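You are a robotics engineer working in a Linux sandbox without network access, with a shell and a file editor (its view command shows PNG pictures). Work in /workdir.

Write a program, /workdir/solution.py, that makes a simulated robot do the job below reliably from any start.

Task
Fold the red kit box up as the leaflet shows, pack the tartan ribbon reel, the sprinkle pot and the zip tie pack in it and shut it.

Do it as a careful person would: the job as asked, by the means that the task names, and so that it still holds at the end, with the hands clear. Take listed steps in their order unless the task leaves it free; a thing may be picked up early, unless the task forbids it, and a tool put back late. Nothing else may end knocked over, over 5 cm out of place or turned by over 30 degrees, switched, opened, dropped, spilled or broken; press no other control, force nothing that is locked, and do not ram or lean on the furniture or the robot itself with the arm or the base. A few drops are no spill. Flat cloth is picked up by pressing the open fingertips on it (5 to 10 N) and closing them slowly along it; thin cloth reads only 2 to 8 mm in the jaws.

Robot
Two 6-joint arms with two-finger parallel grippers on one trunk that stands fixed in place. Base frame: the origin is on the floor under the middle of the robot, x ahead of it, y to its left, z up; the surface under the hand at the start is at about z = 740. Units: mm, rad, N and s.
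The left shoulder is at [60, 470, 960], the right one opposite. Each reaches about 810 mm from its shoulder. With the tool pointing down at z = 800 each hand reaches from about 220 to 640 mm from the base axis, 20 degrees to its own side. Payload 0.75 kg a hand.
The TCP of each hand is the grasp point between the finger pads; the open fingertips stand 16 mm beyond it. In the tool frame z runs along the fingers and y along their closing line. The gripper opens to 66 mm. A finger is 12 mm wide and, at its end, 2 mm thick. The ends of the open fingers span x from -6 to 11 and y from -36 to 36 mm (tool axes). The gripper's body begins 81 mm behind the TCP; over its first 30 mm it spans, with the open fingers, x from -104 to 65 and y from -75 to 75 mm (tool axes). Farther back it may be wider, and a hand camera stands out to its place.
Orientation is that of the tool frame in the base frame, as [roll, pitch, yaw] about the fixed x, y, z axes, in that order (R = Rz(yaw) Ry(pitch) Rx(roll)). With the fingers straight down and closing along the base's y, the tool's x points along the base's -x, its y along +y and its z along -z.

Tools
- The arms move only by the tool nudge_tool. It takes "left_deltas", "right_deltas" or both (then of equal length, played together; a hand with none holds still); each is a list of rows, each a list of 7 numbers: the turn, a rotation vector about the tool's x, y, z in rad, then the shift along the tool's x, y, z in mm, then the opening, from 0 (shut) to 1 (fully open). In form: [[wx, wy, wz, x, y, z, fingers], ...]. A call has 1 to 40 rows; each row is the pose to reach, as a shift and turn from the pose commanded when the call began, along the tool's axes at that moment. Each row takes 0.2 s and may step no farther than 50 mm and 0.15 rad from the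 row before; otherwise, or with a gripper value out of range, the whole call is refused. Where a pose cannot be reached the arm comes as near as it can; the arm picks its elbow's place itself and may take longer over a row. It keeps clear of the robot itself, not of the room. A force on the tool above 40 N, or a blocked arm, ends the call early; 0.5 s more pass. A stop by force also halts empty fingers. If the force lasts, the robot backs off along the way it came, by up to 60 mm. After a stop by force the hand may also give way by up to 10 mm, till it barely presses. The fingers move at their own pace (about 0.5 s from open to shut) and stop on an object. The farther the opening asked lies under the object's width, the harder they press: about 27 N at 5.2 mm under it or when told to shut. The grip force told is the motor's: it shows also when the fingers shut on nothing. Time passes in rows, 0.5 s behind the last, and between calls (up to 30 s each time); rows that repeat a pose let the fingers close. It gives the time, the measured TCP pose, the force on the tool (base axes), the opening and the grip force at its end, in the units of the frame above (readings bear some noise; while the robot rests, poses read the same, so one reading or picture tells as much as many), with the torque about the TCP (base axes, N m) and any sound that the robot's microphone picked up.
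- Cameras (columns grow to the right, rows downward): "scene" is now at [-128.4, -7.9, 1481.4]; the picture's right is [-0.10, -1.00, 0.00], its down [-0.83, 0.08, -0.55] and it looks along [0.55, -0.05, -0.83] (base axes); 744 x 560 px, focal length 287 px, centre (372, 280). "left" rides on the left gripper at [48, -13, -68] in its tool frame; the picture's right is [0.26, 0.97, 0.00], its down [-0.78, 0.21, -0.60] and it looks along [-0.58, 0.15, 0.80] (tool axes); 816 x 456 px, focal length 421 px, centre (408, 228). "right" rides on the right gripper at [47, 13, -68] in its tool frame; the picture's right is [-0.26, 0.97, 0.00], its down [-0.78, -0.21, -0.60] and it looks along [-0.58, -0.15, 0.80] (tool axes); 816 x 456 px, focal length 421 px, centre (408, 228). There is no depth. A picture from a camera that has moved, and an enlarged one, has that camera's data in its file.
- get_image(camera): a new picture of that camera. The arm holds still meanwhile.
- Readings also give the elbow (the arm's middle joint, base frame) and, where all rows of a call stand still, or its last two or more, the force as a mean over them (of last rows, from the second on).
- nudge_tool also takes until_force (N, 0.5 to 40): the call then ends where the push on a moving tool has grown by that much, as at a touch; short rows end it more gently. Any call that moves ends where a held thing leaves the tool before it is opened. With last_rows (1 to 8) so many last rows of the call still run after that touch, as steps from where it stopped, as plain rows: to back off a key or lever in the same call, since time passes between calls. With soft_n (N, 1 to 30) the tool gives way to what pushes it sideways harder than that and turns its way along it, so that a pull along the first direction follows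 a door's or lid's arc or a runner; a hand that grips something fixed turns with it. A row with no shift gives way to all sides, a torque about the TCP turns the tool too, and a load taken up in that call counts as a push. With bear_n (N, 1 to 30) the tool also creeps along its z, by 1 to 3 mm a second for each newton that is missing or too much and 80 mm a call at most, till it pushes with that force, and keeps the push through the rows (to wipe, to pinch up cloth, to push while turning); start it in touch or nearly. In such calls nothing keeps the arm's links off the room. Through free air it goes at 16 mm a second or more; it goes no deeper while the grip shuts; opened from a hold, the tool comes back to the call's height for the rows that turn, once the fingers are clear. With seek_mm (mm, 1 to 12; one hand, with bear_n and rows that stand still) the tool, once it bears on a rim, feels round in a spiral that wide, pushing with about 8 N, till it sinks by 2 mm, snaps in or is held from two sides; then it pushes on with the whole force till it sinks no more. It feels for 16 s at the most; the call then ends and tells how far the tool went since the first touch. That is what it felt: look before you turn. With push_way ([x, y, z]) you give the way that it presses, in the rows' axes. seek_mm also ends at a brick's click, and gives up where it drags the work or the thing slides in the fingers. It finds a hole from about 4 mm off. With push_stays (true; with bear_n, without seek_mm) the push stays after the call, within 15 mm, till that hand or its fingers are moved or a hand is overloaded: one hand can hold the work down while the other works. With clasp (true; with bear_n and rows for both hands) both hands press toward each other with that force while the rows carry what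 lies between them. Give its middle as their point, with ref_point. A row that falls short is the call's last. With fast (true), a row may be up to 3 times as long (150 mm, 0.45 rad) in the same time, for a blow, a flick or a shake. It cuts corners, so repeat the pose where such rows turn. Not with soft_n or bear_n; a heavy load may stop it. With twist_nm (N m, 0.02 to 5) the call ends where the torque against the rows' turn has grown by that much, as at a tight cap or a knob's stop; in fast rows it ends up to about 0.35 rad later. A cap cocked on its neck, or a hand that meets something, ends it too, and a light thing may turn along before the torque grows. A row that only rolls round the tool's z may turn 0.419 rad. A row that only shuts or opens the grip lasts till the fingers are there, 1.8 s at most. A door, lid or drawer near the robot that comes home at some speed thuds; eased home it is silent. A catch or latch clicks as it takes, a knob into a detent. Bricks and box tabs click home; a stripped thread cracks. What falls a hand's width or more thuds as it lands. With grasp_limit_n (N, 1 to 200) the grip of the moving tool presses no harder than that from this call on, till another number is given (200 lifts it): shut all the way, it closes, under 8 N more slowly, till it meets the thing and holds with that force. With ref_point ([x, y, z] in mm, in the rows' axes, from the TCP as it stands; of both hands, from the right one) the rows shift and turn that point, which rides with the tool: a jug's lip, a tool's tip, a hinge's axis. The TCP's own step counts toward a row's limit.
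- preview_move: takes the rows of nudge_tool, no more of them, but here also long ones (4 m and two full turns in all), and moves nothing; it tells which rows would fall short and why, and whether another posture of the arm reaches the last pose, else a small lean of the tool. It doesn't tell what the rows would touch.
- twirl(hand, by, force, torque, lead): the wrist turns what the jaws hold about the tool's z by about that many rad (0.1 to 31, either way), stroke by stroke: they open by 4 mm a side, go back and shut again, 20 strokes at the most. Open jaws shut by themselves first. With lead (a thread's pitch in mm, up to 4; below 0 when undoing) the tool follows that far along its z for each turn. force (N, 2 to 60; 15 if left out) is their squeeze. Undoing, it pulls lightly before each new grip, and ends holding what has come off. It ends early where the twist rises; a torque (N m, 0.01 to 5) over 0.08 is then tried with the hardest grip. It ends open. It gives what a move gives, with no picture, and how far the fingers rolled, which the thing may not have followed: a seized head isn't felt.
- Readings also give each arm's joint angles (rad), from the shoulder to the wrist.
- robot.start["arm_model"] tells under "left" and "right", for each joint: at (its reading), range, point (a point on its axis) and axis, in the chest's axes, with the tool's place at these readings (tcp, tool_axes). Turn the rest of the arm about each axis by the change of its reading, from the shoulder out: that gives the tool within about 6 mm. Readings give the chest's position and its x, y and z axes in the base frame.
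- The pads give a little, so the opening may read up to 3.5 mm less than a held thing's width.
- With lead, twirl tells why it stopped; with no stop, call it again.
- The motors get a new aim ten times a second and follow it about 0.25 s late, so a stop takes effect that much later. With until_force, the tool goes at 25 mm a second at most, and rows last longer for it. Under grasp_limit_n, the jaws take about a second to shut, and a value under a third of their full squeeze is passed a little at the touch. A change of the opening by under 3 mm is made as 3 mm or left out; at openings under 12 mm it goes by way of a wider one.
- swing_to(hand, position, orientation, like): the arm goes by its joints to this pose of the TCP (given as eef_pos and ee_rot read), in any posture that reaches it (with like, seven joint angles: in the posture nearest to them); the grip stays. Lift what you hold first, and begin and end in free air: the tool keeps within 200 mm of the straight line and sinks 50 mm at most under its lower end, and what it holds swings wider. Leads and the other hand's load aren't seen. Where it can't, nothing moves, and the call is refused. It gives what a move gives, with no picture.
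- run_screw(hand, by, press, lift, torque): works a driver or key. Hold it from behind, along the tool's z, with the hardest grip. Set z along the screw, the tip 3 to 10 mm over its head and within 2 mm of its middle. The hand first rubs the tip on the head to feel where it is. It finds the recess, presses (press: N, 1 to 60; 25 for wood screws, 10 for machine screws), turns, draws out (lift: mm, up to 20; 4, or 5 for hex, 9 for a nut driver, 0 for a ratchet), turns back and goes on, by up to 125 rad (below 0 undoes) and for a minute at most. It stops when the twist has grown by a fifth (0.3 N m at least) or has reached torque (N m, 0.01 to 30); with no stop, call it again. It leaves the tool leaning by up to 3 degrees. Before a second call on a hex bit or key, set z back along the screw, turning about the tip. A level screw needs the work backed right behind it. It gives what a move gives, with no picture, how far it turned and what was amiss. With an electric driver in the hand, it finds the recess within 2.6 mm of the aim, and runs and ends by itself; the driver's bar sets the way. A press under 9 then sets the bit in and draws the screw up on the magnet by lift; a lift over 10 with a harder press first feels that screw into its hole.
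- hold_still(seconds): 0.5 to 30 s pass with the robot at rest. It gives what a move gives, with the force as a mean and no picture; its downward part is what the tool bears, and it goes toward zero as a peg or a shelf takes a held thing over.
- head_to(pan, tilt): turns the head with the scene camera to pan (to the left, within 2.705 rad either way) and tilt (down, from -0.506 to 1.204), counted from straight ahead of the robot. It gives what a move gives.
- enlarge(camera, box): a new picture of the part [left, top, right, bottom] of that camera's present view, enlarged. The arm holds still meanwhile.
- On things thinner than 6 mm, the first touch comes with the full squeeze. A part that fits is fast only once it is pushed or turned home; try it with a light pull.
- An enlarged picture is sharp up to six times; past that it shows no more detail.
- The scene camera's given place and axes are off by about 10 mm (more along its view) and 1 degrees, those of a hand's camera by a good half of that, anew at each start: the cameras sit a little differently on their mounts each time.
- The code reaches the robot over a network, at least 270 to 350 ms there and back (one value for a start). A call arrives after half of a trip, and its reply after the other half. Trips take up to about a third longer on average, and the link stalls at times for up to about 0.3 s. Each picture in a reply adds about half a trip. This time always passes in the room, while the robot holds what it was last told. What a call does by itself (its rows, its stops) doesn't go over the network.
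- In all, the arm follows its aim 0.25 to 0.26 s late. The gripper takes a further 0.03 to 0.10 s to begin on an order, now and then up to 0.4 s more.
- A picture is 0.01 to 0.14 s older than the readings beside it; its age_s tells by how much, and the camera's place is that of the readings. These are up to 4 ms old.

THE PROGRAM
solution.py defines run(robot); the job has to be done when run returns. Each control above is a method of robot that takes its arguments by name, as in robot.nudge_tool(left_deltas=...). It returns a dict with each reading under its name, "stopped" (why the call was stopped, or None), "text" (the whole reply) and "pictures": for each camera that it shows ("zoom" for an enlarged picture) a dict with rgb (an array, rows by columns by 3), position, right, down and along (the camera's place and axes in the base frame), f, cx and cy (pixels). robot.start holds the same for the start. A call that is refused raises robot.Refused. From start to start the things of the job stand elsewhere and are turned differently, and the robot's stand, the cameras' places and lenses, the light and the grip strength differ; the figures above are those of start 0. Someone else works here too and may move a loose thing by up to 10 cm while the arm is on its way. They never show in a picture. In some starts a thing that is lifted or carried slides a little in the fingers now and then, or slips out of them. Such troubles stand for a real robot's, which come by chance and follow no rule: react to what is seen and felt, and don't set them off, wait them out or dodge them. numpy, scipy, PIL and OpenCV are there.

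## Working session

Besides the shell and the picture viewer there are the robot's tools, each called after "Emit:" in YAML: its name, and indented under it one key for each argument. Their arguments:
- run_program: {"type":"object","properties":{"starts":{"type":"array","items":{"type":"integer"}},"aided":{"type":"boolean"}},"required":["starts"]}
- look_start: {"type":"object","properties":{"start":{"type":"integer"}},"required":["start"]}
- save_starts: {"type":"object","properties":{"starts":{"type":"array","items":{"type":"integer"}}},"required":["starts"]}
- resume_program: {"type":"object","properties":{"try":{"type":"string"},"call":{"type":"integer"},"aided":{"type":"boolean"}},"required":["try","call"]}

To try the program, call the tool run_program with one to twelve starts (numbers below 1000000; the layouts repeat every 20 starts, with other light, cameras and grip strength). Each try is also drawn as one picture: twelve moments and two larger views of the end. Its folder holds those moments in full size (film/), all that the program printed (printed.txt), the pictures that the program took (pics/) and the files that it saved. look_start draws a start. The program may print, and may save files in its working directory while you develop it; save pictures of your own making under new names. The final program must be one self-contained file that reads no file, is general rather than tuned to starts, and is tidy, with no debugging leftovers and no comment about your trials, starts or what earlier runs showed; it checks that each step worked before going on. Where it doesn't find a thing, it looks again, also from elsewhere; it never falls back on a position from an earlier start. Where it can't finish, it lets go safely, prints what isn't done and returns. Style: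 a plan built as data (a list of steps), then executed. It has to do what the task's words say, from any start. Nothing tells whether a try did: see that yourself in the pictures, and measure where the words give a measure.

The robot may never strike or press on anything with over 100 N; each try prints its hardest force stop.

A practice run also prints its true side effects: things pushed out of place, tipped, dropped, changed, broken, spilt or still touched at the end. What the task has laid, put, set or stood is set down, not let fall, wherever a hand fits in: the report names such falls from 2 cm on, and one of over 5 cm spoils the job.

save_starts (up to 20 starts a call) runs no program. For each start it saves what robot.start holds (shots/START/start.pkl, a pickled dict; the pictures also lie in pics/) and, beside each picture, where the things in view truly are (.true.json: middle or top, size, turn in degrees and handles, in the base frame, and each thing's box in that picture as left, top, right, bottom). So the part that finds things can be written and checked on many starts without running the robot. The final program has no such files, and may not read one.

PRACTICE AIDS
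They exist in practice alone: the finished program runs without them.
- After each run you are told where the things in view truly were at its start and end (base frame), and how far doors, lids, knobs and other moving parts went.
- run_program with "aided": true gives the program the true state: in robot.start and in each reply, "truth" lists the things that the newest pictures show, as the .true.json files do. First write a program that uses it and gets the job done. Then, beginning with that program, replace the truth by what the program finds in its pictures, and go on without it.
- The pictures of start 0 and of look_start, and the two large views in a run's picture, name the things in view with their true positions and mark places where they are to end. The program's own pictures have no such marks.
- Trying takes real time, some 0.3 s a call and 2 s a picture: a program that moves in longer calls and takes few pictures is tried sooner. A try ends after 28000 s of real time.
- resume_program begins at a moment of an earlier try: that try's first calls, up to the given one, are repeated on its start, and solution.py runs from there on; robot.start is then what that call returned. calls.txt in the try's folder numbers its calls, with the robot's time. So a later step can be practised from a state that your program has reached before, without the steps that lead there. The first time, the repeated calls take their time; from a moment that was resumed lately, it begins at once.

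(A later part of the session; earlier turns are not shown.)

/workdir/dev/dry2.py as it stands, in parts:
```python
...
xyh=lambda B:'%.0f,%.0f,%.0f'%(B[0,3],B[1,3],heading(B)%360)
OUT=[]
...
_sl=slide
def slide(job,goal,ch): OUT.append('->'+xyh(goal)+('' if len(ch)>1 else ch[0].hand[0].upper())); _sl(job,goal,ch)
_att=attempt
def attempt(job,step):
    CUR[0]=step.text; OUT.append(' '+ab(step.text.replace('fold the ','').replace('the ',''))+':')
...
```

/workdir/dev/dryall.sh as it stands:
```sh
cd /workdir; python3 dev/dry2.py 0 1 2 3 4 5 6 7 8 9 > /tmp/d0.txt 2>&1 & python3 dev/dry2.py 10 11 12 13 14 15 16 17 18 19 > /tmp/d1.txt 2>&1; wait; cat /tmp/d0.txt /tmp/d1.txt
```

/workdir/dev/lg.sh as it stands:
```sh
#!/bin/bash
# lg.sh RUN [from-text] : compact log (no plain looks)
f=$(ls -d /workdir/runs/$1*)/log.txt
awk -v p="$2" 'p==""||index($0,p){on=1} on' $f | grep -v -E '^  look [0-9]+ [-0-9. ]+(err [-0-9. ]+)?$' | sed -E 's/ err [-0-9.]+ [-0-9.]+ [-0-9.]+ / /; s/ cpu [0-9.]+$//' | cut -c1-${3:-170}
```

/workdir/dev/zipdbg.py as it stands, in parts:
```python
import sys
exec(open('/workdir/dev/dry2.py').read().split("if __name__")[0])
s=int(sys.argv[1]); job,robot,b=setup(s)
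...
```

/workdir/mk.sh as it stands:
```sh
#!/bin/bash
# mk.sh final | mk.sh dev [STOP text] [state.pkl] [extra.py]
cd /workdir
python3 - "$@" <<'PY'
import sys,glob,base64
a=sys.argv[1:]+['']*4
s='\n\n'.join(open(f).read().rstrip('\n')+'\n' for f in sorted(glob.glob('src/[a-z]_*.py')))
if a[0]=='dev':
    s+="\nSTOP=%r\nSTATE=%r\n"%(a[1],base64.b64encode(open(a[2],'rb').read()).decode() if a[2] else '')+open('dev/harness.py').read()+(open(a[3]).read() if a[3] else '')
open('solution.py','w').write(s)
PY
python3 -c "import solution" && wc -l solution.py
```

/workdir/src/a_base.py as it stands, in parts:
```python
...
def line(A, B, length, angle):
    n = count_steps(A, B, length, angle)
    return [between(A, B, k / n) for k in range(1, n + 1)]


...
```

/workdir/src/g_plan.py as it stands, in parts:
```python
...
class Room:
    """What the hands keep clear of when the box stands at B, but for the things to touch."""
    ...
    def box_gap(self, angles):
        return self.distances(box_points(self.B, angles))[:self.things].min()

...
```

```bash
cd /workdir && bash dev/lg.sh 082_start79 "" 200 | head -50; awk '/SHUT THE LID try 0/,/END/' runs/082_start79/detail.txt | grep nudg | cut -c1-200 | head -16
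```

```text
  look 450 337 -78 178.2 wt=82/91 iw?98/88 bw=41/41 l=19/18 f=51/51 lw=90/85
  look 451 337 -78 178.1 wt=82/91 iw?98/88 rw=89/89 lw=87/85
FOLD THE RIGHT WING try 0 call 451 t 1214
  slide 451 337 -78 178.1 -> 380 -126 178.1 ['r(0,65)']
  look 453 337 -78 178.1 wt=82/91 iw?98/88
  look 457 373 -117 178.0 wt=82/91 iw?98/88
  look 462 379 -124 178.1 wt=82/91 iw?98/88
  plan 463 r 0.0 None l 0.0 -90
  look 468 379 -125 178.1 wt=82/91 iw?98/88
  look 474 379 -127 177.9 wt=82/91 iw?98/88
  look 480 379 -124 178.0 wt=82/91 iw?98/88 l=-1/15 f?-25/51 rw=86/89
FOLD THE RIGHT WING try 1 call 480 t 1277
  plan 480 r 0.0 None l 0.0 -90
  look 484 379 -124 178.0 wt=82/91 iw?98/88 l?-1/15 f?-25/51
  look 490 379 -123 177.7 wt=82/91 iw?98/88 l=-0/1 f=-9/-7 rw=91/92
FOLD THE LEFT WING try 0 call 490 t 1319
  plan 490 r 2.6 None l 0.0 -90
  look 494 378 -123 177.8 wt=82/91 iw?98/88
  look 500 379 -122 178.2 wt=82/91 iw?98/88 l=-2/-0 f=-4/0 lw=97/94
FOLD THE FLAP try 0 call 500 t 1362
  plan 500 r 0.0 None l 0.1 -90
  look 504 379 -123 178.2 wt=82/91 iw?98/88
  look 508 379 -123 178.3 wt=82/91 iw?98/88 l=1/6 f=52/49
SHUT THE LID try 0 call 508 t 1387
  plan 508 r 1.3 None l 0.0 -90
  look 512 379 -123 178.2 wt=82/91 iw?98/88
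  look 516 379 -123 178.5 wt=82/91 iw?98/88 l=67/67
  look 526 382 -121 178.7 wt=82/90 iw?98/89 bw=89/88 l=94/94 f?86/86
END 526 t 1445
509 nudg t1390 | l6 at -0 -96 82 short 0 1 1 push 0 0 0 F 1 1 -7 gap 40 grip 0.0
510 nudg t1391 | l1 at -1 -95 78 short 1 1 -1 push 0 0 0 F 6 -6 2 gap 40 grip 0.1
511 nudg t1393 | l6 at 1 -96 56 short -1 1 2 push 0 0 -15 F -7 3 19 gap 40 grip 0.1
513 nudg t1399 | l0 at 1 -97 56 short -1 2 2 push 0 0 -15 F -3 2 18 gap 40 grip 0.0 | r25 at 1 293 121 short -1 -0 1 push 0 0 0 F -1 1 4 gap 0 grip 25.7
514 nudg t1408 | l0 at 1 -97 56 short -1 2 2 push 0 0 -15 F -2 2 18 gap 40 grip 0.1 | r40 at 2 79 126 short -2 -33 -50 push -0 -1 -3 F -1 1 4 gap 0 grip 25.7
515 nudg t1413 | l0 at 1 -97 55 short -1 2 2 push 0 0 -15 F -1 1 18 gap 40 grip 0.1 | r20 at 1 47 78 short -1 -1 -3 push -0 -1 -3 F 14 13 18 gap 0 grip 25.4
517 nudg t1417 | l13 at 0 -126 78 short -0 1 0 push 0 0 0 F 8 -10 1 gap 40 grip 0.1 | r0 at 0 45 74 short 0 2 1 push -0 -1 -3 F 5 3 5 gap 0 grip 26.1
518 nudg t1420 | l13 at 1 -88 56 short -1 -0 2 push -0 6 0 F 8 -15 0 gap 40 grip 0.7 | r13 at -0 45 76 short 0 1 -0 push 0 -2 -8 F 3 5 13 gap 0 grip 26.2
519 nudg t1423 | l0 at 2 -88 53 short -2 -0 5 push -0 6 0 F 5 -12 -2 gap 40 grip 0.7 | r9 at -1 41 68 short 1 1 -7 push 0 -1 -12 F 7 10 24 gap 0 grip 25.9
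520 nudg t1428 | l20 at 3 -76 49 short -3 3 8 push 0 0 -20 F -7 7 19 gap 40 grip 0.6 | r0 at 1 43 56 short -1 -0 5 push 0 -1 -12 F 1 0 9 gap 0 grip 25.8
521 nudg t1429 | l0 at 3 -77 49 short -3 3 8 push 0 0 -20 F -7 6 20 gap 40 grip 1.7 | r5 at 1 41 86 short -1 1 0 push 0 0 0 F -4 -3 -7 gap 0 grip 25.7
522 nudg t1432 | l7 at -0 -73 81 short 0 -0 1 push 0 0 0 F -3 2 -6 gap 40 grip 0.0
523 nudg t1436 | r19 at 40 438 246 short 0 -0 -1 push 0 0 0 F -3 0 -5 gap 0 grip 25.6
524 nudg t1442 | l22 at 67 -601 244 short -0 -0 0 push 0 0 0 F -9 -1 1 gap 40 grip 0.1
```

```bash
cd /workdir && TRIES=2 bash dev/dryall.sh | cut -c1-420
```

```text
0 321,-69,160  ls:->370,-90,180r3 rs:->398,-90,180Rr2 rbe:r2 rfe:l1 lbe:r3 lfe:->370,-90,180Rl7 rfw:l1 tiwi:l5 llot:r2 rbw:r3 rw:r2 lw:r5 f:r2 ptrr:->335,-70,180Rl2 psp:l1 pztp:l5 sl:r2 | t 773 calls 190 looks 59 cpu 15 
1 410,-230,165  rs:->398,-174,180r3 ls:r5 lbe:->385,-174,190r4[6s] lfe:l6 rbe:r3 rfe:->385,-174,180l5 rfw:l6 tiwi:->345,-102,180Rl7 llot:->380,-90,180Rr2 rbw:r3 rw:r2 lw:r5 f:r2 ptrr:->335,-70,180Rl2 psp:l1 pztp:l5 sl:r2 | t 802 calls 202 looks 63 cpu 21 
2 318,-115,197  ls:->370,-90,180r3 rs:->398,-162,180Rr2[11s] rbe:r3 rfe:l2 lbe:->370,-90,180Rr3 lfe:l7 rfw:l1 tiwi:l5 llot:r2 rbw:r3 rw:r2 lw:r5 f:r2 ptrr:->335,-70,180Rl2 psp:l1 pztp:l5 sl:r2 | t 793 calls 193 looks 59 cpu 23 
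3 358,-177,163  ls:->370,-162,180r3 rs:->398,-162,180Rr3 rbe:r3 rfe:l2 lbe:->400,-162,180Rr5 lfe:->340,-174,180Rl7[6s] rfw:l2 tiwi:->360,-90,180Rl5 llot:r1 rbw:r3 rw:r1 lw:r4 f:r1 ptrr:l4 psp:l3 pztp:l7 sl:r2 | t 785 calls 197 looks 61 cpu 21 
Trying to fold the right side: the hands find no postures for it.
Trying to fold the right side: the hands find no postures for it.
4 290,-155,166  ls:->325,-150,180r3 rs: rs: rs:->398,-222,190r11[6s] rbe:->370,-150,180r6 rfe:->385,-138,180Rl1[8s] lbe:r8 lfe:->340,-150,180Rl7 rfw:l3 tiwi:->360,-90,180Rl5 llot:r1 rbw:r3 rw:r1 lw:r4 f:r1 ptrr:l3 psp:l3 pztp:l7 sl:r2 | t 802 calls 199 looks 65 cpu 62 
5 429,-118,186  rs:r3[6s] ls:->370,-126,180r3 lbe:r4 lfe:->340,-126,180Rl5 rbe:->370,-126,180Rr6 rfe:->385,-126,180Rl3 rfw:l3 tiwi:->360,-90,180Rl4 llot:r1 rbw:r3 rw:r1 lw:r4 f:r1 ptrr:l4 psp:l3 pztp:l7 sl:r2 | t 795 calls 194 looks 61 cpu 25 
6 360,-143,159  ls:->370,-150,180r3 rs:->413,-150,180Rr4[6s] rbe:r2 rfe:l2 lbe:r4 lfe:->340,-150,180Rl7[6s] rfw:l2 tiwi:->360,-90,180Rl4 llot:r1 rbw:r3 rw:r1 lw:r4 f:r1 ptrr:l4 psp:l3 pztp:l7 sl:r2 | t 764 calls 189 looks 59 cpu 22 
7 400,-136,180  rs:r4 ls:->370,-90,180Rr3 lbe:r3 lfe:l6 rbe:r6 rfe:->385,-90,180Rl2[6s] rfw:l1 tiwi:l4 llot:r2 rbw:r4 rw:r2 lw:r5 f:r3 ptrr:->335,-70,180Rl3 psp:l1 pztp:l5 sl:r2 | t 743 calls 181 looks 57 cpu 16 
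8 327,-245,183  ls:->370,-234,180r3 rs:->398,-234,180Rr5 rbe:r5 rfe:l6 lbe:r7 lfe:->370,-234,170r6[12s] rfw:->345,-246,180l8 tiwi:->285,-138,180Rl7 llot:->380,-138,180Rr5 rbw:r5 rw:r5 lw:r7 f:r5 ptrr:->320,-130,180Rl5 psp:l3 pztp:l9 sl:r2 | t 789 calls 203 looks 63 cpu 32 
9 407,-102,212  rs:->398,-114,180r3[6s] ls:->370,-114,180Rr3 lbe:r4 lfe:->355,-114,180Rl5 rbe:->370,-114,180Rr6 rfe:->385,-114,180Rl3 rfw:l2 tiwi:->360,-90,180Rl4 llot:r1 rbw:r3 rw:r1 lw:r4 f:r1 ptrr:l4 psp:l3 pztp:l7 sl:r2 | t 804 calls 200 looks 63 cpu 24 
10 380,-127,177  ls:r4 rs:->398,-90,180r2 rbe:r2 rfe:l1 lbe:r3 lfe:->370,-90,180Rl7 rfw:l1 tiwi:l5 llot:r2 rbw:r3 rw:r2 lw:r5 f:r2 ptrr:->335,-70,180Rl2 psp:l1 pztp:l5 sl:r2 | t 744 calls 181 looks 57 cpu 13 
11 304,-124,161  ls:->370,-138,180r3 rs:->398,-138,180Rr4 rbe:r2 rfe:l2 lbe:r4 lfe:->340,-126,180Rl6 rfw:l3 tiwi:->360,-90,180Rl4 llot:r1 rbw:r3 rw:r1 lw:r4 f:r1 ptrr:l6 psp:l3 pztp:l7 sl:r2 | t 774 calls 188 looks 59 cpu 18 
12 331,-275,170  ls:->370,-222,180r3 rs:->398,-222,180Rr4 rbe:r5 rfe:l5 lbe:r7 lfe:->355,-222,170r5[13s] rfw:->360,-222,180l6 tiwi:->315,-126,180Rl6 llot:->380,-114,180Rr3 rbw:r4 rw:r3 lw:r6 f:r4 ptrr:->320,-106,180Rl3 psp:l3 pztp:->335,-142,180Rl10 sl:r2 | t 819 calls 208 looks 65 cpu 31 
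13 331,-87,160  ls:->370,-90,180r3 rs:->398,-90,180Rr2 rbe:r2 rfe:l1 lbe:r3 lfe:->370,-90,180Rl7 rfw:l4 tiwi:l5 llot:r2 rbw:r3 rw:r2 lw:r5 f:r2 ptrr:->335,-70,180Rl2 psp:l1 pztp:l5 sl:r2 | t 778 calls 189 looks 59 cpu 15 
14 374,-83,180  ls:r4 rs:->398,-90,180Rr2 rbe:r2 rfe:l1 lbe:r3 lfe:->370,-90,180Rl7 rfw:l2 tiwi:l5 llot:r2 rbw:r3 rw:r2 lw:r5 f:r2 ptrr:->335,-70,180Rl2 psp:l1 pztp:l5 sl:r2 | t 761 calls 183 looks 57 cpu 13 
15 375,-118,195  ls:->370,-114,180r3 rs:->398,-126,180Rr3 rbe:r2 rfe:l1 lbe:r4 lfe:->355,-114,180Rl6 rfw:l3 tiwi:->360,-90,180Rl4 llot:r1 rbw:r3 rw:r1 lw:r4 f:r1 ptrr:l4 psp:l3 pztp:l7 sl:r2 | t 772 calls 187 looks 59 cpu 17 
16 358,-45,155  ls:->370,-90,180r3 rs:->398,-90,180Rr2 rbe:r2 rfe:l1 lbe:r3 lfe:->370,-90,180Rl7 rfw:l1 tiwi:l5 llot:r2 rbw:r3 rw:r2 lw:r5 f:r2 ptrr:->335,-70,180Rl2 psp:l1 pztp:l5 sl:r2 | t 772 calls 191 looks 59 cpu 16 
17 292,-130,151  ls:->355,-162,180r3[5s] rs:->398,-126,190r5[6s] rbe:r2 rfe:->385,-162,180l2[9s] lbe:->370,-114,180Rr4 lfe:->340,-126,180Rl6 rfw:l3 tiwi:->360,-90,180Rl4 llot:r1 rbw:r3 rw:r1 lw:r4 f:r1 ptrr:l3 psp:l3 pztp:l7 sl:r2 | t 807 calls 202 looks 63 cpu 36 
18 416,-93,151  rs:->398,-90,180r3 ls:->370,-90,180Rr3 lbe:r3 lfe:l6 rbe:r6 rfe:->385,-90,180Rl2[6s] rfw:l1 tiwi:l4 llot:r2 rbw:r4 rw:r2 lw:r5 f:r3 ptrr:->335,-70,180Rl2 psp:l1 pztp:l5 sl:r2 | t 767 calls 189 looks 59 cpu 19 
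19 439,-287,179  rs:->398,-234,179Rr4 ls:r4 lbe:r7 lfe:->355,-234,170r6[12s] rbe:->370,-234,180r9 rfe:->385,-234,180Rl6 rfw:->360,-234,180Rl6 tiwi:->285,-138,180Rl7 llot:->365,-126,180Rr4 rbw:r4 rw:r4 lw:r6 f:r4 ptrr:->335,-130,180Rl5 psp:l4 pztp:l10 sl:r2 | t 805 calls 209 looks 65 cpu 32 
```

```bash
cd /workdir && python3 - <<'E'
s=open('dev/dry2.py').read()
s=s.replace("""def slide(job,goal,ch): OUT.append('->'+xyh(goal)+('' if len(ch)>1 else ch[0].hand[0].upper())); _sl(job,goal,ch)""",
"""def slide(job,goal,ch):
    g=[Room(job,B).box_gap(job.angles) for B in [job.box]+line(job.box,goal,10,.03)]
    OUT.append('->'+xyh(goal)+('' if len(ch)>1 else ch[0].hand[0].upper())+('{%.0f %.0f %.0f}'%(g[0],min(g),g[-1]) if min(g)<5 else '')); _sl(job,goal,ch)""")
open('dev/dry2.py','w').write(s)
E
(TRIES=2 python3 dev/dry2.py 4 8 17 > /tmp/a.txt &  TRIES=2 python3 dev/dry2.py 12 19 1 3 > /tmp/b.txt; wait); cat /tmp/a.txt /tmp/b.txt | grep -o -E "^[0-9]+ |[a-z]+:->[-0-9,]+[RL]?\{[^}]*\}" | tr '\n' ' '; cat src/e_table.py
```

```text
4  rs:->398,-222,190{21 -3 -3} rbe:->370,-150,180{-3 -3 14} 8  17  12  19  1  3  # ---------------------------------------------------------------------------- seeing the table
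# A mark is an outline on a thing inside of which a tint is stronger than outside. Where
# the outline faces the camera it lies lower by its drop; where not, it counts by its back.

Block = namedtuple('Block', 'pose low high')
Mark = namedtuple('Mark', 'tint rim out drop back', defaults=(0, 1))
Shape = namedtuple('Shape', 'block marks')
TINTS = {'light': lambda r, g, b: np.log(np.minimum(np.minimum(r, g), b) + 10) / 0.12,
         'dark': lambda r, g, b: -np.log(np.maximum(np.maximum(r, g), b) + 10) / 0.5,
         'yellow': lambda r, g, b: np.maximum(np.minimum(r, g) - b, 0) / (r + g + b + 30) / 0.1,
         'blue': lambda r, g, b: np.maximum(b - np.maximum(r, 0.8 * g), 0) / (r + g + b + 30) / 0.08}


def circle(radius, z, facing=1):
    angles = np.arange(0, 360, 12)
    out = np.c_[cos(angles), sin(angles), 0 * angles]
    return radius * out + z * UP, facing * out


def oblong(tint, placed, low, high, drop=0):
    """A block whose top face shows as a rectangle of this tint."""
    t = np.linspace(0.08, 0.92, 10)
    rim = np.r_[np.c_[t, 0 * t], np.c_[t, 0 * t + 1], np.c_[0 * t, t], np.c_[0 * t + 1, t]]
    rim = low + np.c_[rim, np.ones(len(rim))] * np.subtract(high, low)
    out = np.repeat([-Y, Y, -X, X], len(t), 0)
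    return Shape(Block(placed, low, high), [Mark(tint, rim, out, drop)])


def cylinder(radius, height, *marks):
    return Shape(Block(SUPPORTED, (-radius, -radius, 0), (radius, radius, height)), marks)


SUPPORTED = pose(np.eye(3), 3.5 * UP)
PLATFORM = Block(np.eye(4), (-400, -700, 765), (182, 700, 836))
LEAFLET = oblong('light', pose(turn(Y, 27 - 90), NOTHING), (0, -210, -70), (297, 210, 0))
TRAY = oblong('light', np.eye(4), (-140, -80, -60), (140, 80, 12))
ITEMS = {
    'tartan ribbon reel': cylinder(28, 25, Mark('light', *circle(28, 25), 1, 0.05),
                                   Mark('dark', *circle(28, 1), 0, 0.001)),
    'sprinkle pot': cylinder(25, 26, Mark('blue', *circle(25, 26), 7),
                             Mark('blue', *circle(19, 26, -1))),
    'zip tie pack': oblong('yellow', SUPPORTED, (-55, -18, 0), (55, 18, 20), 20)}


def spot_shape(view, shape, spans, widths):
    """Where, among the spans of x, y and yaw, a shape fits a view best: its block and a merit."""
    tints = {mark.tint: TINTS[mark.tint](*cv2.split(view.rgb)) for mark in shape.marks}
    for width in widths:
        places = np.array(list(product(*spans[:2], [0])))
        found = []
        for yaw in spans[2]:
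            T, merit = on_table(0, 0, yaw) @ shape.block.pose, 0
            eye = apply(inv(T), view.camera[:3, 3] - places.mean(0))
            for tint, rim, out, drop, back in shape.marks:
                facing = (unit(eye - rim) * out).sum(1) > 0.1
                rim, weight = rim - np.outer(facing, drop * UP), np.where(facing, 1, back)
                points = apply(T, [rim - width * out, rim + width * out])
                inner, outer = view.project(view.camera, points[:, None] + places[:, None])
                step = np.clip(sample(tints[tint], inner) - sample(tints[tint], outer), -0.4, 1)
                merit += step * view.inside(inner) @ weight / weight.sum() / len(shape.marks)
            found.append((merit.max(), *places[merit.argmax(), :2], yaw))
        merit, *best = max(found)
        spans = [middle + np.arange(-4, 5) * np.ptp(span[:2]) / 3 if len(span) > 1 else span
                 for middle, span in zip(best, spans)]
    return shape.block._replace(pose=on_table(*best) @ shape.block.pose), merit


def red_heaps(view, B):
    """Blocks for the large red things that lie beside the flat blank."""
    blank = np.zeros(PLAN_X.shape, np.uint8)
    cells = (box_points(B, FLAT)[:, 1::-1] - (PLAN_Y[0, 0], PLAN_X[0, 0])) / 5
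    cv2.fillConvexPoly(blank, cv2.convexHull(np.int32(cells)), 1)
    red = np.uint8((plan_view(view, view.card) > 0.3) & (cv2.dilate(blank, disc(9)) == 0))
    count, labels = cv2.connectedComponents(cv2.morphologyEx(red, cv2.MORPH_CLOSE, disc(7)))
    heaps = [np.c_[PLAN_X[labels == k], PLAN_Y[labels == k]] for k in range(1, count)]
    return [Block(np.eye(4), (*heap.min(0), TABLE - 60), (*heap.max(0), TABLE + 60))
            for heap in heaps if len(heap) > 300]
```

```bash
cd /workdir && ./mk.sh dev && rm -rf dev/keep/src_083 && cp -r src dev/keep/src_083
```

```text
2344 solution.py
```

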